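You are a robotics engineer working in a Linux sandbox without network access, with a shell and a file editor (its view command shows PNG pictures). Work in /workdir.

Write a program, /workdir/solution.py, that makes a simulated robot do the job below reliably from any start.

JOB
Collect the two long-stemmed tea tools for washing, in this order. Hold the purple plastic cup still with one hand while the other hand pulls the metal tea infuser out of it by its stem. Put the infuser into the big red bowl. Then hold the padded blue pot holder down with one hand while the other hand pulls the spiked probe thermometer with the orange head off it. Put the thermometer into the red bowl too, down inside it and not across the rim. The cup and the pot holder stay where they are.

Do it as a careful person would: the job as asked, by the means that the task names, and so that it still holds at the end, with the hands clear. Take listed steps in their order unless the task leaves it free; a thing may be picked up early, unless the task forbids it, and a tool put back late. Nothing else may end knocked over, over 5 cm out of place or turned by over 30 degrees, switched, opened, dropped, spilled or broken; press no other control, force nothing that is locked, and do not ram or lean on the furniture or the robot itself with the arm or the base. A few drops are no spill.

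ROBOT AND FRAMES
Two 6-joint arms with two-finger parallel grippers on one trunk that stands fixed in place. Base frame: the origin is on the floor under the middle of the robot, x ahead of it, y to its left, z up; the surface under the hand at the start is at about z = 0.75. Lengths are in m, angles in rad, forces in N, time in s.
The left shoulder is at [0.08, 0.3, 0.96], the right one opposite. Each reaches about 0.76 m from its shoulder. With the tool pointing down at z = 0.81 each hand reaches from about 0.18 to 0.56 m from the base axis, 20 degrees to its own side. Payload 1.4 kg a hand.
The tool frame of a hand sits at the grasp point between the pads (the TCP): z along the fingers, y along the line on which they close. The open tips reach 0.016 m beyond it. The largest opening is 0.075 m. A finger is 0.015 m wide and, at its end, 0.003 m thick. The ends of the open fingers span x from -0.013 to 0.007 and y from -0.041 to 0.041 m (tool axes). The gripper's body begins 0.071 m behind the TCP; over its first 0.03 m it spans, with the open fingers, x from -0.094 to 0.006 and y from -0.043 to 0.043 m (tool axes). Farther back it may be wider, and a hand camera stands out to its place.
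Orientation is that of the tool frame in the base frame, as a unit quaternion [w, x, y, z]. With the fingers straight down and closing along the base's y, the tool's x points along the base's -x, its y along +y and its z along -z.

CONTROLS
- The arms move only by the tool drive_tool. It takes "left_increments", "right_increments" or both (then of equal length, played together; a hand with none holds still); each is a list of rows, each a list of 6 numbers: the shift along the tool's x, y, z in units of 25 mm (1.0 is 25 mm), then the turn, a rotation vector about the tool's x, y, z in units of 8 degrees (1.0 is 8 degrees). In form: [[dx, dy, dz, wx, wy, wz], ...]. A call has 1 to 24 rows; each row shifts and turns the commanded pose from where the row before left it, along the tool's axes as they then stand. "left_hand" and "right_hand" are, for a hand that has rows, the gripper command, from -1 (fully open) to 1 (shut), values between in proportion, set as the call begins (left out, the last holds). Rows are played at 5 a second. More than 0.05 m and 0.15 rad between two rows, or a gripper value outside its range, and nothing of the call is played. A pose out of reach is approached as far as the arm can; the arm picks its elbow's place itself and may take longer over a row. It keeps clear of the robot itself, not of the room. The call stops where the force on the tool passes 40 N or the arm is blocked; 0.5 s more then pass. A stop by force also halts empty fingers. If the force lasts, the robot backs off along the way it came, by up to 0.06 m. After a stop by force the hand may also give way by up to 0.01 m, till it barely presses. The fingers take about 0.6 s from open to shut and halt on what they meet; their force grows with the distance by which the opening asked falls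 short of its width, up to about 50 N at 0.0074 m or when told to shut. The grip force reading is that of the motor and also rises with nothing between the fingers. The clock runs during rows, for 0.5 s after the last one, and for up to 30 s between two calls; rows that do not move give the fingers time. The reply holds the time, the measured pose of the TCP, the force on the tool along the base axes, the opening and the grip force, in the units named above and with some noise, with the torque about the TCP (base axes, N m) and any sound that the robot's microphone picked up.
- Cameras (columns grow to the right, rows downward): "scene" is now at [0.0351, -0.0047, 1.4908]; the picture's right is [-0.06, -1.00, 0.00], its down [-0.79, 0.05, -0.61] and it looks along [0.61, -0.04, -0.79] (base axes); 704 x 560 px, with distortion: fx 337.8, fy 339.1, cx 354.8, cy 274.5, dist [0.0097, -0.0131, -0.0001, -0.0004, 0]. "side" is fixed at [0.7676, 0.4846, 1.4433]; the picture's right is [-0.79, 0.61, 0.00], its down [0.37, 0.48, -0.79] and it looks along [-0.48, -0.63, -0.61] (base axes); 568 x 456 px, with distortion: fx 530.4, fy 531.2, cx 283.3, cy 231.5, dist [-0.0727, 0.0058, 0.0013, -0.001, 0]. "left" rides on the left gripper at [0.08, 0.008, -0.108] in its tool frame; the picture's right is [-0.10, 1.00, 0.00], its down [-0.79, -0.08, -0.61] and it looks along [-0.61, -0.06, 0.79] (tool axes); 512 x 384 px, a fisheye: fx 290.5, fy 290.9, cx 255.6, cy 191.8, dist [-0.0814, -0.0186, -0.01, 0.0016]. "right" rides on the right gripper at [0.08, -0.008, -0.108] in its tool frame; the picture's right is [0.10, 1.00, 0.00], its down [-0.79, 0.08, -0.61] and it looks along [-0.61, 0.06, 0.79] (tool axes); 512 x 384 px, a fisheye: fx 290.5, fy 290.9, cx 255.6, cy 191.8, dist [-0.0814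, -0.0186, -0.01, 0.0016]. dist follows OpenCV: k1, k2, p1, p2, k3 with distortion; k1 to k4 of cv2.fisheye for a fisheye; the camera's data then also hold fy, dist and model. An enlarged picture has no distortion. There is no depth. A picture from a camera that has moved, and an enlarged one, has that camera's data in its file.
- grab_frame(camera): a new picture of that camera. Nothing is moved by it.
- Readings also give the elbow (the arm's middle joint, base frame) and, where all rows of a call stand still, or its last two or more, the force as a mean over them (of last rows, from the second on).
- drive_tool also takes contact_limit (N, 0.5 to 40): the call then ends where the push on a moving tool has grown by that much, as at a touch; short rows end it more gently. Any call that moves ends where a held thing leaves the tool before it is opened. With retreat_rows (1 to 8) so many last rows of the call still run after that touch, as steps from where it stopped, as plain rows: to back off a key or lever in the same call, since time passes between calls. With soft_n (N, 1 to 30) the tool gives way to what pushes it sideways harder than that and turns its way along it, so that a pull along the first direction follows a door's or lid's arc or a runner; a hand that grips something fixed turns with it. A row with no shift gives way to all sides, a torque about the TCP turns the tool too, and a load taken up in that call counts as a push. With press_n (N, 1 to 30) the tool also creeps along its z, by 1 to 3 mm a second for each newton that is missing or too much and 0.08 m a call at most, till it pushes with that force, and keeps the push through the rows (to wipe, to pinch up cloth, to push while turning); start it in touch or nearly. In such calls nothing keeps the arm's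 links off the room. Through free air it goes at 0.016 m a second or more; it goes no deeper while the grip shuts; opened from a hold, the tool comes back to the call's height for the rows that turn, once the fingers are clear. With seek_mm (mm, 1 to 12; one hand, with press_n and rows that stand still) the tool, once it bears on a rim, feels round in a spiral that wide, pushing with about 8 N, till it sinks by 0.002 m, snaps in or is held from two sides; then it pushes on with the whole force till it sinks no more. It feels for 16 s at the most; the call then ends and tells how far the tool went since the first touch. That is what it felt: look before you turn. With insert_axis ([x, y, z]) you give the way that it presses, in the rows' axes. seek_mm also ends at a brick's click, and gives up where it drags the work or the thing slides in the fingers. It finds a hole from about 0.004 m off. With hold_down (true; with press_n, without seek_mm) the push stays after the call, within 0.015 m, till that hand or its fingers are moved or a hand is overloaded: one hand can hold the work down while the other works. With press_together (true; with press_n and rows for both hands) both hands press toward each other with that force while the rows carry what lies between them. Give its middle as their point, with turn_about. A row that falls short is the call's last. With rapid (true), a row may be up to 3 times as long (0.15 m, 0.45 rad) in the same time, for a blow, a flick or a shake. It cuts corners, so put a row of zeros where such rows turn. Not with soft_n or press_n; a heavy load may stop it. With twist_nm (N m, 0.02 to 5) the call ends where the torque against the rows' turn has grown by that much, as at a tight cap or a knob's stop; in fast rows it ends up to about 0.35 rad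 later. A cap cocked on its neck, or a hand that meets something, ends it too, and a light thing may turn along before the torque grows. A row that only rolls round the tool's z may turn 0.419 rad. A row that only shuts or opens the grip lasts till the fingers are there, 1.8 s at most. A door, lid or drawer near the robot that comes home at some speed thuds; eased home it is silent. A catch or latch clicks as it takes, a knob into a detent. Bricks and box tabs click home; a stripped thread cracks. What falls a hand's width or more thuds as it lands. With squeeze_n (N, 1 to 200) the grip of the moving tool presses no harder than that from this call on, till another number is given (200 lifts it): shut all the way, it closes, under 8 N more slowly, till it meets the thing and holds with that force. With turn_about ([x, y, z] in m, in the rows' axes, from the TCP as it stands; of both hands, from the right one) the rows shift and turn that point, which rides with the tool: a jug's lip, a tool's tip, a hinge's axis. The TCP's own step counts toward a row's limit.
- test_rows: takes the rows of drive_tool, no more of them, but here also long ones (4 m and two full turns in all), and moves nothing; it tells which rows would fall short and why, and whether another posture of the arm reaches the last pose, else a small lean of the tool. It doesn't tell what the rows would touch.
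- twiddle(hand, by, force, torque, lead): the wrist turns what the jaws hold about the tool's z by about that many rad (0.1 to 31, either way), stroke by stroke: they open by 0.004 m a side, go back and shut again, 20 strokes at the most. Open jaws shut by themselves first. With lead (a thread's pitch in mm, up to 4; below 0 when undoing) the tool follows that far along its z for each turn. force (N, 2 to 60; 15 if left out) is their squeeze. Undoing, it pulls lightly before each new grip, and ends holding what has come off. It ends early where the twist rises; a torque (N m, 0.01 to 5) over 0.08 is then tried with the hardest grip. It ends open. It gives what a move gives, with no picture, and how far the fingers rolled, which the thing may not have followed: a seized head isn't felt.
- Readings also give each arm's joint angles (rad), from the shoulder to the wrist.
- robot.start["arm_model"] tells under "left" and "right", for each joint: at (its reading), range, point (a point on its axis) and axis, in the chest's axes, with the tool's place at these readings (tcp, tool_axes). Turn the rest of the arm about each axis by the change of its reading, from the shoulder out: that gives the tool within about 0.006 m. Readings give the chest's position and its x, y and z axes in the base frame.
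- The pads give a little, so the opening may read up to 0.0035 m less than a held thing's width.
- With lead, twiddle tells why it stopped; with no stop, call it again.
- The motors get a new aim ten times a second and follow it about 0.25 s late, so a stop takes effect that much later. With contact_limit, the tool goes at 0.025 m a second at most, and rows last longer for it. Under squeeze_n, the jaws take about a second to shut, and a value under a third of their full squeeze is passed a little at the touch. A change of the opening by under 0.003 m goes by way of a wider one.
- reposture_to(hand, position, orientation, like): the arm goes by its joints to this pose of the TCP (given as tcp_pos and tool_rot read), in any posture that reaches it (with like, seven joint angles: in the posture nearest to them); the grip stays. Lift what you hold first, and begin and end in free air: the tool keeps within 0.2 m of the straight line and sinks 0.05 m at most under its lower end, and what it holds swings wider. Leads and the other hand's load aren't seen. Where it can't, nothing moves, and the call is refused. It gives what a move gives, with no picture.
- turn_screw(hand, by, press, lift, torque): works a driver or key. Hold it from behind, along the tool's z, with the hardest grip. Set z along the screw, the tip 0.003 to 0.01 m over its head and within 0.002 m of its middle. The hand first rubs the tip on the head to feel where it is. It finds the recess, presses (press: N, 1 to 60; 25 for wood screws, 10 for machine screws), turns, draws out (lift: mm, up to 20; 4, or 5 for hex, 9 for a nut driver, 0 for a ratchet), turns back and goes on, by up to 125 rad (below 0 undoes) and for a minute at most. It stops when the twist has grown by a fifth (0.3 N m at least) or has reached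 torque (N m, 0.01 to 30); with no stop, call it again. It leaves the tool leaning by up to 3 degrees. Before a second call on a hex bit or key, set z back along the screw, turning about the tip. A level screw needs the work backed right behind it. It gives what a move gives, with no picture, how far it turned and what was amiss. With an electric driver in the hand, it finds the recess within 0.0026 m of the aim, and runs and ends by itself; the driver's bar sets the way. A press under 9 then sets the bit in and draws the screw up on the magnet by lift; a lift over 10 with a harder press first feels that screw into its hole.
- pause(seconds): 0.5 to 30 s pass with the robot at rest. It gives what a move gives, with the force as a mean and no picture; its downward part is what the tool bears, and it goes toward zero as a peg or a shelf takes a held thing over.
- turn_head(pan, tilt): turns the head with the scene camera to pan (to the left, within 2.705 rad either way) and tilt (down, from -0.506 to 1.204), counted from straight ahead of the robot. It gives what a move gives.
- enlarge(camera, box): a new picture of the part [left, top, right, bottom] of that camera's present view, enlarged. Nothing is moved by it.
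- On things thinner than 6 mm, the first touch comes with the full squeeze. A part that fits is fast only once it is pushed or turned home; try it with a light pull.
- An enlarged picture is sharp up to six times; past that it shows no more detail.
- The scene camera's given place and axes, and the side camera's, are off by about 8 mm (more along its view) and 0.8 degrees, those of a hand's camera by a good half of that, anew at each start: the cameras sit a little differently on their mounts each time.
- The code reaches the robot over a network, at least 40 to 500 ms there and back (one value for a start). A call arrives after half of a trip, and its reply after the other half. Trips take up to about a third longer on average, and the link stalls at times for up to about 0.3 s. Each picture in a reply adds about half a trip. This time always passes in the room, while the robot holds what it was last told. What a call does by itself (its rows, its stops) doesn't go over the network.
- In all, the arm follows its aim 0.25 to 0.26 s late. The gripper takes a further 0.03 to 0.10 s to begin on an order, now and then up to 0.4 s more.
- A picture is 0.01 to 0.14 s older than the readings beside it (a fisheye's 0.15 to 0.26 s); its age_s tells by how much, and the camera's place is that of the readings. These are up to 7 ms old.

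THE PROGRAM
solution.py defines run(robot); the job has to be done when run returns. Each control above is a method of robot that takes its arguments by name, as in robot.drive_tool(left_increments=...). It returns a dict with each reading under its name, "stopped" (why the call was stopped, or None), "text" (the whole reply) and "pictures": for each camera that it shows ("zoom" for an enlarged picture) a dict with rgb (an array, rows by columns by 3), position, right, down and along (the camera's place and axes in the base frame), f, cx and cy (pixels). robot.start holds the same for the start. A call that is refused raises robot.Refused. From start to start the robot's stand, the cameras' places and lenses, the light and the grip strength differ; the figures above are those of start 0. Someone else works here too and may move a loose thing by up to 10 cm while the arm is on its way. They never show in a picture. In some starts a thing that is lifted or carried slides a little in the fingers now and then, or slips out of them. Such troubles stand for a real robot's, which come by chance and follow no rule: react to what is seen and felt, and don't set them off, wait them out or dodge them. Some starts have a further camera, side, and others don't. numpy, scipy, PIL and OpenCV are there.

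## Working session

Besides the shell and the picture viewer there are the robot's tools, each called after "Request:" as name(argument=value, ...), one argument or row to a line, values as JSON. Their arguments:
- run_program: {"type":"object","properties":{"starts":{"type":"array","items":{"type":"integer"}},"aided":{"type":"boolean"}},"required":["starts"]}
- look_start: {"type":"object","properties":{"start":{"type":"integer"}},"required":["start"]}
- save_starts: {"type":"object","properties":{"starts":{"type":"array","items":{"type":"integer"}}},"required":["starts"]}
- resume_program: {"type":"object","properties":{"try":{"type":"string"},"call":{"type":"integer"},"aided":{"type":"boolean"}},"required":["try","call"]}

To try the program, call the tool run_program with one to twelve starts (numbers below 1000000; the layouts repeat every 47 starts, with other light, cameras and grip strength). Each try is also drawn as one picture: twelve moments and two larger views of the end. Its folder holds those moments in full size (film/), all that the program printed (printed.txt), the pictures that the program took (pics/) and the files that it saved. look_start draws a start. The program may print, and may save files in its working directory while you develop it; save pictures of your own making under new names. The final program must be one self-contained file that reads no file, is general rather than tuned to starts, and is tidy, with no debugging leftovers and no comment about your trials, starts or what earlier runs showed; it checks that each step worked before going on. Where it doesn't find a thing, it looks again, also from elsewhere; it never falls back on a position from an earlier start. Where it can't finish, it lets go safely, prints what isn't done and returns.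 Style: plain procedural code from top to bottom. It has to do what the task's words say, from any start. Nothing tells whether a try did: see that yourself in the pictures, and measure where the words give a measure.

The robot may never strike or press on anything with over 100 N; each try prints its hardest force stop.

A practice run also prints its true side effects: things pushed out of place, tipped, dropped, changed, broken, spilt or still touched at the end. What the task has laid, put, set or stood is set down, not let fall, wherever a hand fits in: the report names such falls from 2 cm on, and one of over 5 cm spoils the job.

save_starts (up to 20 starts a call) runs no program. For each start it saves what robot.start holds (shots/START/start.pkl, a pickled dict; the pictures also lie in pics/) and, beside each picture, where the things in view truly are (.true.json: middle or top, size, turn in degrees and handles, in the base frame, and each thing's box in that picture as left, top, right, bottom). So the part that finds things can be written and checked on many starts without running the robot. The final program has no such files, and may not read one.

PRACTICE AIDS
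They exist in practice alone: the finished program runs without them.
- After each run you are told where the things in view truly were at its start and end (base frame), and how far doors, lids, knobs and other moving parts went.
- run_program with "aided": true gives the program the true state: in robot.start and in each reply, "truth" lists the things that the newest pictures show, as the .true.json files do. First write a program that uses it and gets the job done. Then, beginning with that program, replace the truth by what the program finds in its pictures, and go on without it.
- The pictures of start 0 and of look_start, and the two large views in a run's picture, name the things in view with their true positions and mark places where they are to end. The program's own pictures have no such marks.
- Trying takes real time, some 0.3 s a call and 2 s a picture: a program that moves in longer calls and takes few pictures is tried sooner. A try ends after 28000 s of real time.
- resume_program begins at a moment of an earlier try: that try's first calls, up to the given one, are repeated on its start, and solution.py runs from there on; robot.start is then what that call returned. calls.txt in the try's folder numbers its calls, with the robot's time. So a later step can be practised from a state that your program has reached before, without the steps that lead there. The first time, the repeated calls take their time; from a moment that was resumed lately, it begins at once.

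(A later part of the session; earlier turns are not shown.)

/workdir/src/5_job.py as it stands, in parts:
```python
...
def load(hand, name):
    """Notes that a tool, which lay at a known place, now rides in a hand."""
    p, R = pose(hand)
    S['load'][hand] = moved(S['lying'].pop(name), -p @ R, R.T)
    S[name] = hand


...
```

Request:
run_program(
  starts=[35,36,37,38,39,40,41,42],
  aided=false,
)

```text
start 35: the program ran to its end; ended at 206 s after 89 calls; force stops 0; side effects: none; picture: runs/017_start35/film.png
truly, at the start (base frame, m): purple plastic cup middle [0.61, 0.1, 0.798], turned -90.0 degrees; tea infuser middle [0.61, 0.1, 0.824], turned -90.0 degrees; popcorn bowl top [0.45, -0.1, 0.76], turned -90.0 degrees; pot holder middle [0.43, 0.119, 0.758], turned -90.0 degrees; probe thermometer middle [0.43, 0.106, 0.77], turned -90.0 degrees; popcorn bowl middle [0.45, -0.1, 0.805], turned -90.0 degrees; cork placemat middle [0.43, -0.2, 0.752], turned -90.0 degrees; cork placemat middle [0.43, 0.4, 0.752], turned -90.0 degrees; slice of bread middle [0.729, 0.336, 0.771]; bread board middle [0.73, 0.395, 0.757], turned -90.0 degrees; slice of bread middle [0.729, 0.454, 0.771]
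truly, at the end (base frame, m): purple plastic cup middle [0.612, 0.1, 0.798], turned -90.0 degrees; tea infuser middle [0.463, -0.1, 0.788], turned -70.0 degrees; popcorn bowl top [0.45, -0.1, 0.76], turned -90.0 degrees; pot holder middle [0.43, 0.117, 0.757], turned -90.0 degrees; probe thermometer middle [0.461, -0.125, 0.814], turned -71.0 degrees; popcorn bowl middle [0.45, -0.1, 0.805], turned -90.0 degrees; cork placemat middle [0.43, 0.401, 0.752], turned -90.0 degrees; cork placemat middle [0.43, -0.2, 0.752], turned -90.0 degrees
, 0], 'head': [0, 0, 0]} [(11, {'cup': 0.4, 'pad': 0.3, 'head': 0.3})] 1 
   [56] scene dtcp  {'cup': [0, 0, 0], 'bowl': [0, 0, 0], 'pad': [-1, 0, -1]} [(22, {'cup': 0.9, 'bowl': 0.3, 'pad': 0.5})] 1 
   [57-57] straight right [0.347 0.123 0.78 ] err [-0.9 -1.8  1.5] [-0.1  0.2  0.2] room 0.030 gap 0.133
   [58] contact move [11.1  9.2 26.8] [-0.3, -0.9, 8.3]
press [-0.0011 -0.0023  0.003 ] [-0.3, -0.9, 8.3]
   [61] left dtcp [1.0, -4.0, -2.0] {'cup': [-1, 0, 0], 'bowl': [0, 0, 0], 'head': [1, 0, 0]} [(19, {'cup': 0.7, 'bowl': 0.3, 'head': 0.3})] 1 
   [63] left dtcp [0.0, 0.0, -1.0] {'cup': [-1, 0, 0], 'head': [0, 0, 0]} [(6, {'cup': 0.4, 'head': 0.3})] 1 
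   [64-64] straight left [0.43  0.157 0.782] err [ 2.3 -1.2 -1.2] [-0.1 -0.1 -0.1] room 0.030 gap 0.034
   [65] grip left 0.0273 True
   [66] left dtcp [-1.0, 0.0, 0.0] {'head': [1, 0, 0]} [(1, {'head': 0.2})] 1 
   [67-67] straight left [0.431 0.16  0.832] err [ 1.6  0.  -0.5] [-0.1  0.2 -0.4] room 0.030 gap 0.055
STEP lay_in_bowl ['thermometer'] at call 70 bowl left t 168.3
lay [-70.034  20.      0.001   5.761] 0.44
   [72] left dtcp [1.0, 1.0, -2.0] {'bowl': [0, 0, 0]} [(4, {'bowl': 0.3})] 1 
   [73-73] straight left [ 0.434 -0.061  0.857] err [-0.9  1.3  0.4] [ 0.3  0.2 -0. ] room 0.030 gap 0.222
   [74] left dtcp [0.0, 0.0, -0.0] {'bowl': [0, 0, 0]} [(5, {'bowl': 0.4})] 1 
   [75-75] straight left [ 0.434 -0.061  0.84 ] err [-0.4  0.   0.1] [-0.2 -0.2 -0. ] room 0.030 gap 0.225
   [76] contact move [-0.6  1.9 -2.7] [-4.0, 4.1, 0.3]
   [77] contact move [-0.4 -0.5  0.4] [0.2, 0.8, 1.7]
   [78] contact move [ 1.8  0.8 -1. ] [1.0, -0.6, 1.4]
   [79] contact move [ 2.4 -2.1  2.1] [-0.1, -0.8, 0.7]
   [80] contact move [ 3.7 -4.   4.6] [0.6, 0.8, 1.9]
   [81] contact move [ 6.3 -5.4  8.2] [-0.9, 0.3, 1.7]
   [82] contact move [ 0.4 -0.9  1. ] [-4.3, 4.4, 1.2]
STEP find_tool ['thermometer'] at call 85 bowl unknown t 202.1
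   [86] scene dtcp  {'cup': [0, -1, 0], 'bowl': [0, 0, 0], 'pad': [1, -1, 0]} [(24, {'cup': 0.7, 'bowl': 0.5, 'pad': 0.6})] 1 
filling 23.3 39.2
STEP clear_hands [] at call 86 bowl bowl t 202.1
   [87] scene dtcp  {'cup': [0, 0, 0], 'bowl': [0, 0, 0], 'pad': [1, 0, 0]} [(24, {'cup': 0.7, 'bowl': 0.6, 'pad': 0.6})] 1 
The infuser is in the bowl.
The thermometer is in the bowl.
cpu 36.215431854 est {'cup': [0.6094, 0.0997, 0.7516, 0.1158], 'bowl': [0.4492, -0.0986, 0.7544, 0.5281], 'pad': [0.4206, 0.1199, 0.7462, 1.5664], 'head': [0.4317, 0.1642, 0.7633, 4.7067]}
.
.
.
.
.
.
.
.
.
.
.
.

start 36: the program ran to its end; ended at 200 s after 88 calls; force stops 0; side effects: none; picture: runs/017_start36/film.png
truly, at the start (base frame, m): purple plastic cup middle [0.66, 0.1, 0.798], turned -90.0 degrees; tea infuser middle [0.66, 0.1, 0.824], turned -90.0 degrees; popcorn bowl top [0.5, -0.1, 0.76], turned -90.0 degrees; pot holder middle [0.48, 0.119, 0.758], turned -90.0 degrees; probe thermometer middle [0.48, 0.106, 0.77], turned -90.0 degrees; popcorn bowl middle [0.5, -0.1, 0.805], turned -90.0 degrees; cork placemat middle [0.48, -0.2, 0.752], turned -90.0 degrees; cork placemat middle [0.48, 0.4, 0.752], turned -90.0 degrees; slice of bread middle [0.779, 0.336, 0.771]; bread board middle [0.78, 0.395, 0.757], turned -90.0 degrees; slice of bread middle [0.779, 0.454, 0.771]
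truly, at the end (base frame, m): purple plastic cup middle [0.661, 0.1, 0.798], turned -90.0 degrees; tea infuser middle [0.515, -0.101, 0.789], turned -68.0 degrees; popcorn bowl top [0.5, -0.1, 0.76], turned -90.0 degrees; pot holder middle [0.48, 0.118, 0.757], turned -90.0 degrees; probe thermometer middle [0.528, -0.117, 0.815], turned -64.0 degrees; popcorn bowl middle [0.5, -0.1, 0.805], turned -90.0 degrees; cork placemat middle [0.48, 0.4, 0.752], turned -90.0 degrees; cork placemat middle [0.48, -0.2, 0.752], turned -90.0 degrees
': 0.3, 'head': 0.4})] 1 
   [56] scene dtcp  {'cup': [0, 0, 0], 'bowl': [0, 0, 0], 'pad': [0, 0, 0]} [(12, {'cup': 0.4, 'bowl': 0.5, 'pad': 0.1})] 1 
   [57-57] straight right [0.407 0.103 0.785] err [ 1.9 -0.8  0.2] [-0.2  0.  -0.3] room 0.030 gap 0.143
   [58] contact move [11.8 11.3 24.2] [0.8, 1.8, 6.7]
press [-0.0021  0.0001 -0.0028] [0.8, 1.8, 6.7]
   [61] left dtcp [1.0, -1.0, -1.0] {'cup': [-1, 0, 0], 'bowl': [0, 0, 0], 'head': [0, -1, 0]} [(75, {'cup': 0.7, 'bowl': 1.9, 'head': 0.3})] 4 [(72, {'cup': 0.5, 'bowl': 1.8, 'head': 0.3})]
   [63] left dtcp [-0.0, -0.0, -0.0] {'cup': [-1, 0, 0], 'head': [0, 0, 0]} [(8, {'cup': 0.4, 'head': 0.3})] 1 
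   [64-64] straight left [0.483 0.158 0.781] err [-1.6  0.6 -1.2] [ 0.1  0.5 -0.3] room 0.030 gap 0.032
   [65] grip left 0.0273 True
   [66] left dtcp [0.0, -0.0, -0.0] {'head': [-1, -1, 0]} [(2, {'head': 0.2})] 1 
   [67-67] straight left [0.48  0.161 0.831] err [-0.1  1.4 -2.3] [0.3 0.9 0.2] room 0.030 gap 0.045
STEP lay_in_bowl ['thermometer'] at call 70 bowl left t 165.8
lay [-63.283  20.229   0.015  13.385] 0.56
   [72] left dtcp [-1.0, -0.0, -3.0] {'cup': [0, 0, 0], 'bowl': [0, 0, 0]} [(12, {'cup': 0.5, 'bowl': 0.3})] 1 
   [73-73] straight left [ 0.496 -0.056  0.859] err [ 0.4  2.  -1.3] [0.5 0.  0.3] room 0.030 gap 0.225
   [74] left dtcp [-1.0, -1.0, 0.0] {'cup': [0, 0, 0], 'bowl': [0, 0, 0]} [(15, {'cup': 0.5, 'bowl': 0.5})] 1 
   [75-75] straight left [ 0.496 -0.056  0.842] err [-0.1 -0.6  2.1] [-0.1 -0.   0.1] room 0.030 gap 0.227
   [76] contact move [ 0.6  0.4 -2.4] [0.1, -1.1, 0.3]
   [77] contact move [ 0.3 -2.2  0.4] [-0.6, 0.5, 1.3]
   [78] contact move [ 2.7 -1.6  0.8] [0.5, -0.8, 0.6]
   [79] contact move [ 2.3 -3.7  4.9] [-1.0, 0.6, 2.5]
   [80] contact move [ 6.9 -5.7  5.1] [-5.0, 3.3, 0.8]
   [81] contact move [ 0.5 -0.8 -0.1] [-1.3, -0.3, 1.3]
STEP find_tool ['thermometer'] at call 84 bowl unknown t 196.4
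   [85] scene dtcp  {'cup': [1, 0, 0], 'bowl': [0, 0, 0], 'pad': [0, 0, 0]} [(14, {'cup': 0.5, 'bowl': 0.7, 'pad': 0.3})] 1 
filling 24.6 44.2
STEP clear_hands [] at call 85 bowl bowl t 196.4
   [86] scene dtcp  {'cup': [0, 0, 0], 'bowl': [0, 0, 0], 'pad': [0, 0, 0]} [(13, {'cup': 0.5, 'bowl': 0.7, 'pad': 0.2})] 1 
The infuser is in the bowl.
The thermometer is in the bowl.
cpu 34.760542439 est {'cup': [0.6636, 0.102, 0.7506, -0.0287], 'bowl': [0.504, -0.0996, 0.754, 0.6588], 'pad': [0.4717, 0.1197, 0.7483, 1.5777], 'head': [0.4811, 0.1641, 0.7618, 4.7235]}
.
.
.
.
.
.
.
.
.
.
.
.

start 37: the program ran to its end; ended at 199 s after 87 calls; force stops 0; side effects: none; picture: runs/017_start37/film.png
truly, at the start (base frame, m): purple plastic cup middle [0.61, 0.1, 0.798], turned -90.0 degrees; tea infuser middle [0.61, 0.1, 0.824], turned -90.0 degrees; popcorn bowl top [0.45, -0.1, 0.76], turned -90.0 degrees; pot holder middle [0.43, 0.119, 0.758], turned -90.0 degrees; probe thermometer middle [0.43, 0.106, 0.77], turned -90.0 degrees; popcorn bowl middle [0.45, -0.1, 0.805], turned -90.0 degrees; cork placemat middle [0.43, 0.4, 0.752], turned -90.0 degrees; cork placemat middle [0.43, -0.2, 0.752], turned -90.0 degrees; slice of bread middle [0.729, 0.336, 0.771]; bread board middle [0.73, 0.395, 0.757], turned -90.0 degrees; slice of bread middle [0.729, 0.454, 0.771]
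truly, at the end (base frame, m): purple plastic cup middle [0.613, 0.1, 0.798], turned -90.0 degrees; tea infuser middle [0.462, -0.098, 0.789], turned -89.0 degrees; popcorn bowl top [0.45, -0.1, 0.76], turned -90.0 degrees; pot holder middle [0.43, 0.118, 0.757], turned -90.0 degrees; probe thermometer middle [0.463, -0.124, 0.814], turned -65.0 degrees; popcorn bowl middle [0.45, -0.1, 0.805], turned -90.0 degrees; cork placemat middle [0.43, 0.401, 0.752], turned -90.0 degrees; cork placemat middle [0.43, -0.2, 0.752], turned -90.0 degrees
9.537] 0.3
   [54] right dtcp [-2.0, -1.0, -4.0] {'pad': [-1, -1, 1], 'head': [0, 0, 0]} [(15, {'pad': 0.3, 'head': 0.6})] 1 
   [55] scene dtcp  {'cup': [0, 0, 0], 'bowl': [0, 0, 0], 'pad': [0, 0, 0]} [(28, {'cup': 1.0, 'bowl': 0.5, 'pad': 0.2})] 1 
   [56-56] straight right [0.347 0.119 0.784] err [ 0.5  0.7 -0.3] [-0.1  0.2  0.2] room 0.030 gap 0.152
   [57] contact move [11.6 15.7 22.6] [-1.2, -3.1, 6.0]
press [-0.0013  0.0006 -0.0013] [-1.2, -3.1, 6.0]
   [60] left dtcp [2.0, -1.0, -1.0] {'cup': [-1, 0, 0], 'bowl': [-1, 0, 0], 'head': [0, -2, 1]} [(27, {'cup': 0.7, 'bowl': 0.7, 'head': 0.4})] 1 
   [62] left dtcp [-1.0, 0.0, -1.0] {'cup': [-1, 0, 0], 'head': [0, -1, 0]} [(7, {'cup': 0.3, 'head': 0.2})] 1 
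   [63-63] straight left [0.433 0.159 0.781] err [-0.8 -0.8 -0.9] [0.  0.3 0.1] room 0.030 gap 0.032
   [64] grip left 0.0272 True
   [65] left dtcp [0.0, -0.0, -1.0] {'head': [-1, -1, 0]} [(2, {'head': 0.2})] 1 
   [66-66] straight left [0.433 0.162 0.831] err [-1.5  0.6 -1.4] [ 0.1  0.7 -0.1] room 0.030 gap 0.051
STEP lay_in_bowl ['thermometer'] at call 69 bowl left t 162.8
lay [-66.202  20.      0.003   0.51 ] 0.45
   [71] left dtcp [-1.0, 1.0, -3.0] {'bowl': [0, 0, 0]} [(4, {'bowl': 0.3})] 1 
   [72-72] straight left [ 0.438 -0.058  0.856] err [ 1.5 -1.3  1.9] [-0.1 -0.2  0.1] room 0.030 gap 0.230
   [73] left dtcp [-1.0, 0.0, -0.0] {'bowl': [0, 0, 0]} [(4, {'bowl': 0.3})] 1 
   [74-74] straight left [ 0.439 -0.059  0.839] err [-0.6  0.9 -3.3] [-0.1  0.1  0.4] room 0.030 gap 0.238
   [75] contact move [ 0.2 -1.9 -1. ] [-4.8, 4.6, -0.5]
   [76] contact move [ 2.9 -0.8  4.7] [2.8, -2.3, 0.4]
   [77] contact move [ 0.2 -1.   1.2] [0.5, -0.9, 1.5]
   [78] contact move [ 2.5 -1.4  2.7] [-1.2, -0.7, 2.3]
   [79] contact move [ 2.7 -4.8  5.3] [0.3, 0.0, 0.9]
   [80] contact move [ 0.1 -0.2  0. ] [-4.3, 3.4, 0.6]
STEP find_tool ['thermometer'] at call 83 bowl unknown t 194.8
   [84] scene dtcp  {'cup': [0, 0, 0], 'bowl': [0, 0, 0], 'pad': [1, 0, 0]} [(25, {'cup': 0.8, 'bowl': 0.7, 'pad': 0.2})] 1 
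filling 24.6 42.1
STEP clear_hands [] at call 84 bowl bowl t 194.8
   [85] scene dtcp  {'cup': [0, 0, 0], 'bowl': [0, 0, 0], 'pad': [0, 0, 0]} [(22, {'cup': 0.8, 'bowl': 0.5, 'pad': 0.2})] 1 
The infuser is in the bowl.
The thermometer is in the bowl.
cpu 37.904370517 est {'cup': [0.6139, 0.1036, 0.7513, 0.0504], 'bowl': [0.4523, -0.0966, 0.7527, 0.6709], 'pad': [0.4203, 0.1218, 0.7499, 1.5679], 'head': [0.4324, 0.166, 0.7623, 4.7172]}
.
.
.
.
.
.
.
.
.
.
.
.

start 38: the program ran to its end; ended at 368 s after 127 calls; force stops 0; side effects: none; picture: runs/017_start38/film.png
truly, at the start (base frame, m): purple plastic cup middle [0.66, 0.1, 0.798], turned -90.0 degrees; tea infuser middle [0.66, 0.1, 0.824], turned -90.0 degrees; popcorn bowl top [0.5, -0.1, 0.76], turned -90.0 degrees; pot holder middle [0.48, 0.119, 0.758], turned -90.0 degrees; probe thermometer middle [0.48, 0.106, 0.77], turned -90.0 degrees; popcorn bowl middle [0.5, -0.1, 0.805], turned -90.0 degrees; cork placemat middle [0.48, -0.2, 0.752], turned -90.0 degrees; cork placemat middle [0.48, 0.4, 0.752], turned -90.0 degrees; slice of bread middle [0.779, 0.336, 0.771]; bread board middle [0.78, 0.395, 0.757], turned -90.0 degrees; slice of bread middle [0.779, 0.454, 0.771]
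truly, at the end (base frame, m): purple plastic cup middle [0.66, 0.099, 0.798], turned -89.0 degrees; tea infuser middle [0.506, -0.092, 0.789], turned -56.0 degrees; popcorn bowl top [0.5, -0.1, 0.76], turned -90.0 degrees; pot holder middle [0.48, 0.119, 0.758], turned -90.0 degrees; probe thermometer middle [0.48, 0.106, 0.77], turned -90.0 degrees; popcorn bowl middle [0.5, -0.1, 0.805], turned -90.0 degrees; cork placemat middle [0.48, 0.4, 0.752], turned -90.0 degrees; cork placemat middle [0.48, -0.2, 0.752], turned -90.0 degrees
 [113] scene dtcp  {'cup': [0, 0, 0], 'bowl': [0, 0, 0], 'pad': [0, 0, 0]} [(40, {'cup': 0.4, 'bowl': 0.6, 'pad': 0.1})] 4 [(40, {'cup': 0.4, 'bowl': 0.6, 'pad': 0.1})]
   [113] scene dtcp  {'cup': [0, 0, 0], 'bowl': [0, 0, 0], 'pad': [0, 0, 0]} [(40, {'cup': 0.4, 'bowl': 0.6, 'pad': 0.1})] 4 [(40, {'cup': 0.4, 'bowl': 0.6, 'pad': 0.1})]
Trouble: things have been moved
STEP clear_hands [] at call 113 bowl out t 320.8
   [114] scene dtcp  {'cup': [0, 0, 0], 'bowl': [0, 0, 0], 'pad': [0, 0, 0]} [(40, {'cup': 0.5, 'bowl': 0.6, 'pad': 0.1})] 1 
   [114] scene dtcp  {'cup': [0, 0, 0], 'bowl': [0, 0, 0], 'pad': [0, 0, 0]} [(40, {'cup': 0.5, 'bowl': 0.6, 'pad': 0.1})] 1 
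   [117] scene dtcp  {'cup': [0, 0, 0], 'bowl': [0, 0, 0], 'pad': [0, 0, 0]} [(20, {'cup': 0.4, 'bowl': 0.6, 'pad': 0.1})] 1 
   [117] scene dtcp  {'cup': [0, 0, 0], 'bowl': [0, 0, 0], 'pad': [0, 0, 0], 'head': [0, 0, 0]} [(26, {'cup': 0.5, 'bowl': 0.5, 'pad': 0.1, 'head': 0.2})] 1 
LYING thermometer [0.484 0.107 0.77 ] -89 None
STEP pick_up ['thermometer'] at call 117 bowl out t 332.3
plan_pick (np.float64(0.06876968879945955), 'left', ({'opening': 0.05, 'widths': (0.012, 0.033), 'x': 0.008}, 0, np.float64(82.00811412250063), np.float64(-0.09177274524219736)))
plan_press [  -0.062   -0.031   16.202   59.599 -136.87 ] 0.28
   [121] right dtcp [-0.0, 0.0, -0.0] {'bowl': [0, 0, 0], 'pad': [0, 0, 0], 'head': [0, 0, 0]} [(10, {'bowl': 0.4, 'pad': 0.2, 'head': 0.3})] 1 
   [122] scene dtcp  {'cup': [0, 0, 0], 'bowl': [0, 0, 0], 'pad': [0, 0, 0]} [(41, {'cup': 0.5, 'bowl': 0.7, 'pad': 0.0})] 4 [(41, {'cup': 0.5, 'bowl': 0.7, 'pad': 0.1})]
   [122] scene dtcp  {'cup': [0, 0, 0], 'bowl': [0, 0, 0], 'pad': [0, 0, 0]} [(41, {'cup': 0.4, 'bowl': 0.7, 'pad': 0.0})] 4 [(40, {'cup': 0.4, 'bowl': 0.7, 'pad': 0.1})]
Trouble: things have been moved
STEP clear_hands [] at call 122 bowl out t 352.0
   [123] scene dtcp  {'cup': [0, 0, 0], 'bowl': [0, 0, 0], 'pad': [0, 0, 0]} [(41, {'cup': 0.4, 'bowl': 0.6, 'pad': 0.0})] 4 [(41, {'cup': 0.4, 'bowl': 0.6, 'pad': 0.1})]
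   [123] scene dtcp  {'cup': [0, 0, 0], 'bowl': [0, 0, 0], 'pad': [0, 0, 0]} [(41, {'cup': 0.4, 'bowl': 0.6, 'pad': 0.0})] 4 [(41, {'cup': 0.4, 'bowl': 0.6, 'pad': 0.1})]
The infuser is in the bowl.
Not done: the thermometer is not in the bowl.
cpu 113.156382213 est {'cup': [0.6606, 0.1027, 0.7559, 0.0387], 'bowl': [0.507, -0.0973, 0.7535, 0.576], 'pad': [0.4738, 0.1203, 0.7488, 0.0105], 'head': [0.7818, 0.5731, 0.752, 3.9003]}
.
.
.
.
.
.
.
.
.
.
.
.

start 39: the program ran to its end; ended at 196 s after 88 calls; force stops 0; side effects: none; picture: runs/017_start39/film.png
truly, at the start (base frame, m): purple plastic cup middle [0.61, 0.1, 0.798], turned -90.0 degrees; tea infuser middle [0.61, 0.1, 0.824], turned -90.0 degrees; popcorn bowl top [0.45, -0.1, 0.76], turned -90.0 degrees; pot holder middle [0.43, 0.119, 0.758], turned -90.0 degrees; probe thermometer middle [0.43, 0.106, 0.77], turned -90.0 degrees; popcorn bowl middle [0.45, -0.1, 0.805], turned -90.0 degrees; cork placemat middle [0.43, 0.4, 0.752], turned -90.0 degrees; cork placemat middle [0.43, -0.2, 0.752], turned -90.0 degrees; slice of bread middle [0.729, 0.336, 0.771]; bread board middle [0.73, 0.395, 0.757], turned -90.0 degrees; slice of bread middle [0.729, 0.454, 0.771]
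truly, at the end (base frame, m): purple plastic cup middle [0.61, 0.1, 0.798], turned -90.0 degrees; tea infuser middle [0.464, -0.1, 0.789], turned -62.0 degrees; popcorn bowl top [0.45, -0.1, 0.76], turned -90.0 degrees; pot holder middle [0.43, 0.118, 0.757], turned -90.0 degrees; probe thermometer middle [0.456, -0.124, 0.814], turned -76.0 degrees; popcorn bowl middle [0.45, -0.1, 0.805], turned -90.0 degrees; cork placemat middle [0.43, 0.401, 0.752], turned -90.0 degrees; cork placemat middle [0.43, -0.2, 0.752], turned -90.0 degrees
} [(11, {'cup': 0.3, 'pad': 0.3, 'head': 0.4})] 1 
   [55] scene dtcp  {'cup': [0, 0, 0], 'bowl': [0, 0, 0], 'pad': [0, 0, 0]} [(18, {'cup': 0.6, 'bowl': 0.4, 'pad': 0.3})] 1 
   [56-56] straight right [0.348 0.125 0.782] err [0.5 0.5 0.9] [-0.2  0.2 -0. ] room 0.030 gap 0.130
   [57] contact move [12.9 11.4 26.1] [0.4, 3.5, 7.5]
press [ 0.0003 -0.0002  0.0017] [0.4, 3.5, 7.5]
   [60] left dtcp [1.0, -2.0, -0.0] {'cup': [-1, 0, 0], 'bowl': [0, 0, 0], 'head': [0, -1, 0]} [(13, {'cup': 0.7, 'bowl': 0.2, 'head': 0.3})] 1 
   [62] left dtcp [0.0, 0.0, -1.0] {'cup': [0, 0, 0], 'bowl': [0, 0, 0], 'head': [0, 0, 0]} [(8, {'cup': 0.4, 'bowl': 0.3, 'head': 0.3})] 1 
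   [63-63] straight left [0.432 0.157 0.782] err [-0.9  0.1 -0.5] [ 0.3 -0.1 -0.3] room 0.030 gap 0.031
   [64] grip left 0.0274 True
   [65] left dtcp [-0.0, -0.0, 0.0] {'head': [-1, 0, 0]} [(1, {'head': 0.2})] 1 
   [66-66] straight left [0.431 0.161 0.832] err [-1.   0.1 -2.5] [ 0.2  0.8 -0.2] room 0.030 gap 0.050
STEP lay_in_bowl ['thermometer'] at call 69 bowl left t 159.8
lay [-69.575  20.      0.005   6.638] 0.39
   [71] left dtcp [-1.0, 1.0, -2.0] {'bowl': [0, 0, 0]} [(8, {'bowl': 0.3})] 1 
   [72-72] straight left [ 0.441 -0.059  0.857] err [-1.3  1.4  1.5] [ 0.4 -0.3  0.2] room 0.030 gap 0.224
   [73] left dtcp [0.0, 0.0, -0.0] {'bowl': [0, 0, 0]} [(4, {'bowl': 0.4})] 1 
   [74-74] straight left [ 0.441 -0.059  0.84 ] err [ 0.2  0.7 -0.7] [-0.   0.2  0.2] room 0.030 gap 0.229
   [75] contact move [-1.7  0.  -1.8] [-3.4, 3.6, 0.5]
   [76] contact move [-0.6  1.2 -0.1] [-2.5, 2.3, 0.2]
   [77] contact move [-1.1 -1.4  0.2] [0.1, 0.5, 1.7]
   [78] contact move [ 2.1 -1.3  2.4] [-1.1, 0.0, 2.2]
   [79] contact move [ 3.1 -4.9  4.2] [-2.2, 2.2, 1.6]
   [80] contact move [ 5.  -4.3  8.1] [-3.3, 2.2, 1.0]
   [81] contact move [ 1.1 -1.1 -0.5] [-4.0, 4.1, 1.3]
STEP find_tool ['thermometer'] at call 84 bowl unknown t 191.8
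   [85] scene dtcp  {'cup': [0, 0, 0], 'bowl': [0, 0, 0], 'pad': [1, 0, 0]} [(23, {'cup': 0.6, 'bowl': 0.7, 'pad': 0.4})] 1 
filling 25.9 38.5
STEP clear_hands [] at call 85 bowl bowl t 191.8
   [86] scene dtcp  {'cup': [0, 0, 0], 'bowl': [0, 0, 0], 'pad': [1, 0, 0]} [(21, {'cup': 0.6, 'bowl': 0.8, 'pad': 0.3})] 1 
The infuser is in the bowl.
The thermometer is in the bowl.
cpu 37.918499572 est {'cup': [0.6101, 0.1019, 0.7512, -0.0084], 'bowl': [0.4525, -0.098, 0.7539, 0.656], 'pad': [0.4213, 0.1207, 0.7475, 1.5676], 'head': [0.4307, 0.1647, 0.7628, 4.7169]}
.
.
.
.
.
.
.
.
.
.
.
.

start 40: the program ran to its end; ended at 190 s after 86 calls; force stops 0; side effects: none; picture: runs/017_start40/film.png
truly, at the start (base frame, m): purple plastic cup middle [0.66, 0.1, 0.798], turned -90.0 degrees; tea infuser middle [0.66, 0.1, 0.824], turned -90.0 degrees; popcorn bowl top [0.5, -0.1, 0.76], turned -90.0 degrees; pot holder middle [0.48, 0.119, 0.758], turned -90.0 degrees; probe thermometer middle [0.48, 0.106, 0.77], turned -90.0 degrees; popcorn bowl middle [0.5, -0.1, 0.805], turned -90.0 degrees; cork placemat middle [0.48, 0.4, 0.752], turned -90.0 degrees; cork placemat middle [0.48, -0.2, 0.752], turned -90.0 degrees; slice of bread middle [0.779, 0.336, 0.771]; bread board middle [0.78, 0.395, 0.757], turned -90.0 degrees; slice of bread middle [0.779, 0.454, 0.771]
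truly, at the end (base frame, m): purple plastic cup middle [0.662, 0.1, 0.798], turned -91.0 degrees; tea infuser middle [0.516, -0.102, 0.789], turned -57.0 degrees; popcorn bowl top [0.5, -0.1, 0.76], turned -90.0 degrees; pot holder middle [0.481, 0.117, 0.757], turned -90.0 degrees; probe thermometer middle [0.51, -0.125, 0.815], turned -74.0 degrees; popcorn bowl middle [0.5, -0.1, 0.805], turned -90.0 degrees; cork placemat middle [0.48, 0.401, 0.752], turned -90.0 degrees; cork placemat middle [0.48, -0.2, 0.752], turned -90.0 degrees
0, 0], 'head': [0, 0, 0]} [(14, {'cup': 0.5, 'pad': 0.3, 'head': 0.5})] 1 
   [55] scene dtcp  {'cup': [0, 0, 0], 'bowl': [0, 0, 0], 'pad': [0, 0, 0]} [(22, {'cup': 0.6, 'bowl': 0.5, 'pad': 0.4})] 1 
   [56-56] straight right [0.399 0.126 0.782] err [-0.5 -1.5 -2.4] [-0.5  0.1 -0.1] room 0.030 gap 0.110
   [57] contact move [14.   9.  29.1] [0.8, 2.1, 7.6]
press [ 0.0003 -0.0017  0.0019] [0.8, 2.1, 7.6]
   [60] left dtcp [1.0, -2.0, -2.0] {'cup': [-1, 0, 0], 'bowl': [0, 0, 0], 'head': [0, -1, 0]} [(17, {'cup': 0.8, 'bowl': 0.4, 'head': 0.3})] 1 
   [62] left dtcp [-1.0, 0.0, -1.0] {'cup': [-1, 0, 0], 'head': [0, 0, 0]} [(6, {'cup': 0.4, 'head': 0.2})] 1 
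   [63-63] straight left [0.481 0.158 0.782] err [-0.7 -0.3 -0.3] [-0.   0.1 -0. ] room 0.030 gap 0.030
   [64] grip left 0.0275 True
   [65] left dtcp [0.0, -0.0, -0.0] {'head': [-2, -1, 0]} [(2, {'head': 0.2})] 1 
   [66-66] straight left [0.479 0.16  0.832] err [-1.5  0.9 -2.3] [0.3 0.5 0.1] room 0.030 gap 0.046
STEP lay_in_bowl ['thermometer'] at call 68 bowl left t 155.2
lay [-63.1    20.129   0.014  12.426] 0.63
   [70] left dtcp [0.0, 0.0, -4.0] {'cup': [0, 0, 0], 'bowl': [0, 0, 0]} [(15, {'cup': 0.6, 'bowl': 0.4})] 1 
   [71-71] straight left [ 0.494 -0.056  0.858] err [ 0.2  1.6 -2. ] [0.1 0.3 0.5] room 0.030 gap 0.227
   [72] left dtcp [-1.0, -0.0, -0.0] {'cup': [0, 0, 0], 'bowl': [0, 0, 0]} [(8, {'cup': 0.4, 'bowl': 0.3})] 1 
   [73-73] straight left [ 0.494 -0.056  0.841] err [-0.4  0.6 -1.6] [ 0.4 -0.1 -0.2] room 0.030 gap 0.229
   [74] contact move [ 0.4 -0.5 -0.1] [1.4, -1.6, 1.0]
   [75] contact move [-0.5 -1.6  1. ] [-3.8, 2.5, 0.4]
   [76] contact move [ 0.9 -1.   3.3] [-1.6, 0.8, 1.5]
   [77] contact move [ 0.  -2.3  4.7] [-3.6, 3.2, 0.6]
   [78] contact move [ 3.2 -3.4  6.5] [-2.9, 1.0, 1.8]
   [79] contact move [ 0.1 -0.2  0.1] [-2.9, 2.8, -0.2]
STEP find_tool ['thermometer'] at call 82 bowl unknown t 185.9
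   [83] scene dtcp  {'cup': [1, 0, 0], 'bowl': [0, 0, 0], 'pad': [1, -1, 0]} [(22, {'cup': 0.4, 'bowl': 0.6, 'pad': 0.4})] 1 
filling 25.7 37.8
STEP clear_hands [] at call 83 bowl bowl t 185.9
   [84] scene dtcp  {'cup': [0, 0, 0], 'bowl': [0, 0, 0], 'pad': [1, 0, 0]} [(19, {'cup': 0.5, 'bowl': 0.6, 'pad': 0.4})] 1 
The infuser is in the bowl.
The thermometer is in the bowl.
cpu 34.726418314 est {'cup': [0.661, 0.1017, 0.7518, 0.0095], 'bowl': [0.5017, -0.0983, 0.7544, 0.47], 'pad': [0.4716, 0.1204, 0.7476, 1.5717], 'head': [0.4798, 0.1641, 0.7628, 4.7202]}
.
.
.
.
.
.
.
.
.
.
.
.

start 41: the program ran to its end; ended at 194 s after 89 calls; force stops 0; side effects: none; picture: runs/017_start41/film.png
truly, at the start (base frame, m): purple plastic cup middle [0.61, 0.1, 0.798], turned -90.0 degrees; tea infuser middle [0.61, 0.1, 0.824], turned -90.0 degrees; popcorn bowl top [0.45, -0.1, 0.76], turned -90.0 degrees; pot holder middle [0.43, 0.119, 0.758], turned -90.0 degrees; probe thermometer middle [0.43, 0.106, 0.77], turned -90.0 degrees; popcorn bowl middle [0.45, -0.1, 0.805], turned -90.0 degrees; cork placemat middle [0.43, 0.4, 0.752], turned -90.0 degrees; cork placemat middle [0.43, -0.2, 0.752], turned -90.0 degrees; slice of bread middle [0.729, 0.336, 0.771]; bread board middle [0.73, 0.395, 0.757], turned -90.0 degrees; slice of bread middle [0.729, 0.454, 0.771]
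truly, at the end (base frame, m): purple plastic cup middle [0.614, 0.1, 0.798], turned -91.0 degrees; tea infuser middle [0.461, -0.097, 0.789], turned -87.0 degrees; popcorn bowl top [0.45, -0.1, 0.76], turned -90.0 degrees; pot holder middle [0.431, 0.117, 0.757], turned -90.0 degrees; probe thermometer middle [0.459, -0.125, 0.815], turned -74.0 degrees; popcorn bowl middle [0.45, -0.1, 0.805], turned -90.0 degrees; cork placemat middle [0.43, 0.4, 0.752], turned -90.0 degrees; cork placemat middle [0.43, -0.2, 0.752], turned -90.0 degrees
cup': 0.3, 'pad': 0.3, 'head': 0.5})] 1 
   [56] scene dtcp  {'cup': [0, 0, 0], 'bowl': [0, 0, 0], 'pad': [0, 0, 0]} [(12, {'cup': 0.4, 'bowl': 0.5, 'pad': 0.1})] 1 
   [57-57] straight right [0.35  0.108 0.783] err [-0.3  0.2 -0.7] [-0.   0.   0.1] room 0.030 gap 0.122
   [58] contact move [10.8  6.4 20.7] [0.5, 4.6, 6.9]
press [ 0.0002 -0.0009 -0.0009] [0.5, 4.6, 6.9]
   [61] left dtcp [2.0, -1.0, -2.0] {'cup': [-1, 0, 0], 'bowl': [-1, 0, 0], 'head': [0, -1, 0]} [(18, {'cup': 0.8, 'bowl': 0.3, 'head': 0.4})] 1 
   [63] left dtcp [-0.0, -0.0, -0.0] {'cup': [-1, 0, 0], 'bowl': [0, 0, 0], 'head': [0, 0, 0]} [(32, {'cup': 0.5, 'bowl': 0.3, 'head': 0.2})] 1 
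   [64-64] straight left [0.434 0.157 0.78 ] err [-0.2 -1.  -0. ] [-0.1 -0.2 -0.2] room 0.030 gap 0.030
   [65] grip left 0.0273 True
   [66] left dtcp [0.0, -0.0, -1.0] {'head': [-2, 0, 0]} [(2, {'head': 0.2})] 1 
   [67-67] straight left [0.431 0.159 0.83 ] err [-0.1  1.8 -2.1] [0.4 0.2 0. ] room 0.030 gap 0.047
STEP lay_in_bowl ['thermometer'] at call 70 bowl left t 158.2
lay [-70.034  20.      0.003   5.56 ] 0.43
   [72] left dtcp [-2.0, -1.0, -1.0] {'bowl': [0, 0, 0]} [(4, {'bowl': 0.3})] 1 
   [73-73] straight left [ 0.441 -0.061  0.856] err [-2.  -0.9  2. ] [ 0.3  0.1 -0. ] room 0.030 gap 0.221
   [74] left dtcp [-0.0, 1.0, -0.0] {'bowl': [0, 0, 0]} [(5, {'bowl': 0.3})] 1 
   [75-75] straight left [ 0.441 -0.061  0.839] err [ 0.2 -0.8  0.1] [-0.2 -0.1  0.1] room 0.030 gap 0.226
   [76] contact move [-0.4 -0.4  0.1] [-0.1, -0.4, 2.4]
   [77] contact move [-0.  -0.4 -0.3] [-1.2, -0.7, 0.5]
   [78] contact move [ 0.1  0.5 -0.8] [0.4, -0.2, 0.9]
   [79] contact move [ 0.9 -1.8  2. ] [-2.3, 2.3, 2.1]
   [80] contact move [ 4.  -3.3  4.2] [0.3, 0.0, 2.9]
   [81] contact move [ 3.6 -6.2  7.2] [-2.4, 2.4, 1.4]
   [82] contact move [ 1.  -0.8  0.2] [1.1, -1.0, 1.8]
STEP find_tool ['thermometer'] at call 85 bowl unknown t 190.3
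   [86] scene dtcp  {'cup': [1, -1, 0], 'bowl': [0, 0, 0], 'pad': [1, 0, 0]} [(19, {'cup': 0.5, 'bowl': 0.6, 'pad': 0.2})] 1 
filling 24.0 38.6
STEP clear_hands [] at call 86 bowl bowl t 190.3
   [87] scene dtcp  {'cup': [0, 0, 0], 'bowl': [0, 0, 0], 'pad': [0, 0, 0]} [(16, {'cup': 0.4, 'bowl': 0.5, 'pad': 0.2})] 1 
The infuser is in the bowl.
The thermometer is in the bowl.
cpu 36.436176721 est {'cup': [0.6159, 0.1018, 0.7507, 0.0406], 'bowl': [0.4536, -0.0996, 0.7534, 0.3252], 'pad': [0.4212, 0.1182, 0.7493, 1.5721], 'head': [0.4321, 0.1637, 0.7611, 4.721]}
.
.
.
.
.
.
.
.
.
.
.
.

start 42: the program ran to its end; ended at 212 s after 97 calls; force stops 0; side effects: none; picture: runs/017_start42/film.png
truly, at the start (base frame, m): purple plastic cup middle [0.66, 0.1, 0.798], turned -90.0 degrees; tea infuser middle [0.66, 0.1, 0.824], turned -90.0 degrees; popcorn bowl top [0.5, -0.1, 0.76], turned -90.0 degrees; pot holder middle [0.48, 0.119, 0.758], turned -90.0 degrees; probe thermometer middle [0.48, 0.106, 0.77], turned -90.0 degrees; popcorn bowl middle [0.5, -0.1, 0.805], turned -90.0 degrees; cork placemat middle [0.48, -0.2, 0.752], turned -90.0 degrees; cork placemat middle [0.48, 0.4, 0.752], turned -90.0 degrees; slice of bread middle [0.779, 0.336, 0.771]; bread board middle [0.78, 0.395, 0.757], turned -90.0 degrees; slice of bread middle [0.779, 0.454, 0.771]
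truly, at the end (base frame, m): purple plastic cup middle [0.661, 0.099, 0.798], turned -91.0 degrees; tea infuser middle [0.512, -0.098, 0.789], turned -59.0 degrees; popcorn bowl top [0.5, -0.099, 0.76], turned -90.0 degrees; pot holder middle [0.48, 0.118, 0.757], turned -90.0 degrees; probe thermometer middle [0.522, -0.118, 0.816], turned -67.0 degrees; popcorn bowl middle [0.5, -0.099, 0.805], turned -90.0 degrees; cork placemat middle [0.48, 0.401, 0.752], turned -90.0 degrees; cork placemat middle [0.48, -0.2, 0.752], turned -90.0 degrees
{'cup': 0.4, 'pad': 0.2, 'head': 0.5})] 1 
   [65] scene dtcp  {'cup': [0, 0, 0], 'bowl': [0, 0, 0], 'pad': [0, 0, -1]} [(15, {'cup': 0.5, 'bowl': 0.5, 'pad': 0.3})] 1 
   [66-66] straight right [0.402 0.101 0.781] err [ 2.1 -3.  -1.4] [-0.2 -0.  -0.3] room 0.030 gap 0.120
   [67] contact move [12.   7.5 27.4] [-1.2, -4.4, 6.9]
press [-0.0003 -0.0001  0.003 ] [-1.2, -4.4, 6.9]
   [70] left dtcp [2.0, -2.0, -3.0] {'cup': [-2, 0, 0], 'bowl': [0, 1, 0], 'head': [0, 0, 0]} [(23, {'cup': 0.7, 'bowl': 0.5, 'head': 0.4})] 1 
   [72] left dtcp [0.0, -0.0, -0.0] {'cup': [-1, 0, 0], 'bowl': [0, 0, 0], 'head': [0, 0, 0]} [(32, {'cup': 0.4, 'bowl': 1.3, 'head': 0.3})] 1 
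   [73-73] straight left [0.482 0.158 0.782] err [-0.1  0.9 -0.2] [ 0.2 -0.3 -0.3] room 0.030 gap 0.031
   [74] grip left 0.0274 True
   [75] left dtcp [-0.0, -0.0, 0.0] {'head': [-1, 0, 0]} [(1, {'head': 0.2})] 1 
   [76-76] straight left [0.481 0.162 0.832] err [ 0.2  0.8 -1.2] [0.4 0.5 0.1] room 0.030 gap 0.049
STEP lay_in_bowl ['thermometer'] at call 78 bowl left t 175.1
lay [-62.832  20.33    0.014  11.863] 0.58
   [80] left dtcp [-1.0, 1.0, -3.0] {'bowl': [0, 0, 0]} [(4, {'bowl': 0.3})] 1 
   [81-81] straight left [ 0.495 -0.055  0.857] err [-0.3  1.8 -0.7] [ 0.3  0.1 -0. ] room 0.030 gap 0.226
   [82] left dtcp [-2.0, -1.0, 0.0] {'bowl': [0, 0, 0]} [(6, {'bowl': 0.4})] 1 
   [83-83] straight left [ 0.496 -0.055  0.84 ] err [-0.2 -1.1  2.2] [-0.1 -0.3 -0.1] room 0.030 gap 0.228
   [84] contact move [ 0.6  0.7 -2. ] [-0.3, -0.7, 2.0]
   [85] contact move [-0.6 -0.4 -4.8] [0.3, -1.0, 0.2]
   [86] contact move [ 1.3 -0.1 -0.6] [-1.1, -1.6, 1.7]
   [87] contact move [ 1.9 -2.4  2.5] [-0.2, 0.2, 2.7]
   [88] contact move [ 4.8 -3.8  4.8] [-3.7, 3.8, 1.3]
   [89] contact move [ 5.5 -6.5  7.6] [1.9, -2.7, 2.2]
   [90] contact move [ 0.9 -0.6 -1.2] [-6.5, 5.6, 0.2]
STEP find_tool ['thermometer'] at call 93 bowl unknown t 208.1
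   [94] scene dtcp  {'cup': [1, 0, 0], 'bowl': [0, 0, 0], 'pad': [0, 0, 0]} [(17, {'cup': 0.6, 'bowl': 0.6, 'pad': 0.3})] 1 
filling 22.7 40.6
STEP clear_hands [] at call 94 bowl bowl t 208.1
   [95] scene dtcp  {'cup': [0, 0, 0], 'bowl': [0, 0, 0], 'pad': [0, 0, 0]} [(16, {'cup': 0.6, 'bowl': 0.6, 'pad': 0.3})] 1 
The infuser is in the bowl.
The thermometer is in the bowl.
cpu 38.289246162 est {'cup': [0.6619, 0.1016, 0.7513, 0.0386], 'bowl': [0.5038, -0.0976, 0.7539, 0.5569], 'pad': [0.473, 0.1209, 0.747, 1.5731], 'head': [0.481, 0.1655, 0.763, 4.7075]}
.
.
.
.
.
.
.
.
.
.
.
.
```

```bash
cd /workdir && for s in 35 36 37 38 39 40 41 42; do echo "== $s"; grep -E "Trouble|STOPPED|heard" runs/017_start$s/printed.txt | sort | uniq -c; done; grep -n -B12 -A6 "Trouble" runs/017_start42/printed.txt | cut -c1-220; python3 - <<'E'
import pickle
from PIL import Image
st,log=pickle.load(open('runs/017_start38/log.pkl','rb'))[:2]
a=Image.fromarray(log[121][2]['pictures']['zoom']['rgb']);b=Image.fromarray(log[116][2]['pictures']['zoom']['rgb'])
m=Image.new('RGB',(1408,a.size[1]));m.paste(a,(0,0));m.paste(b,(704,0));m.save('dev/m.png')
E
```

```text
== 35
== 36
== 37
== 38
      8 Trouble: things have been moved
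== 39
== 40
== 41
== 42
```

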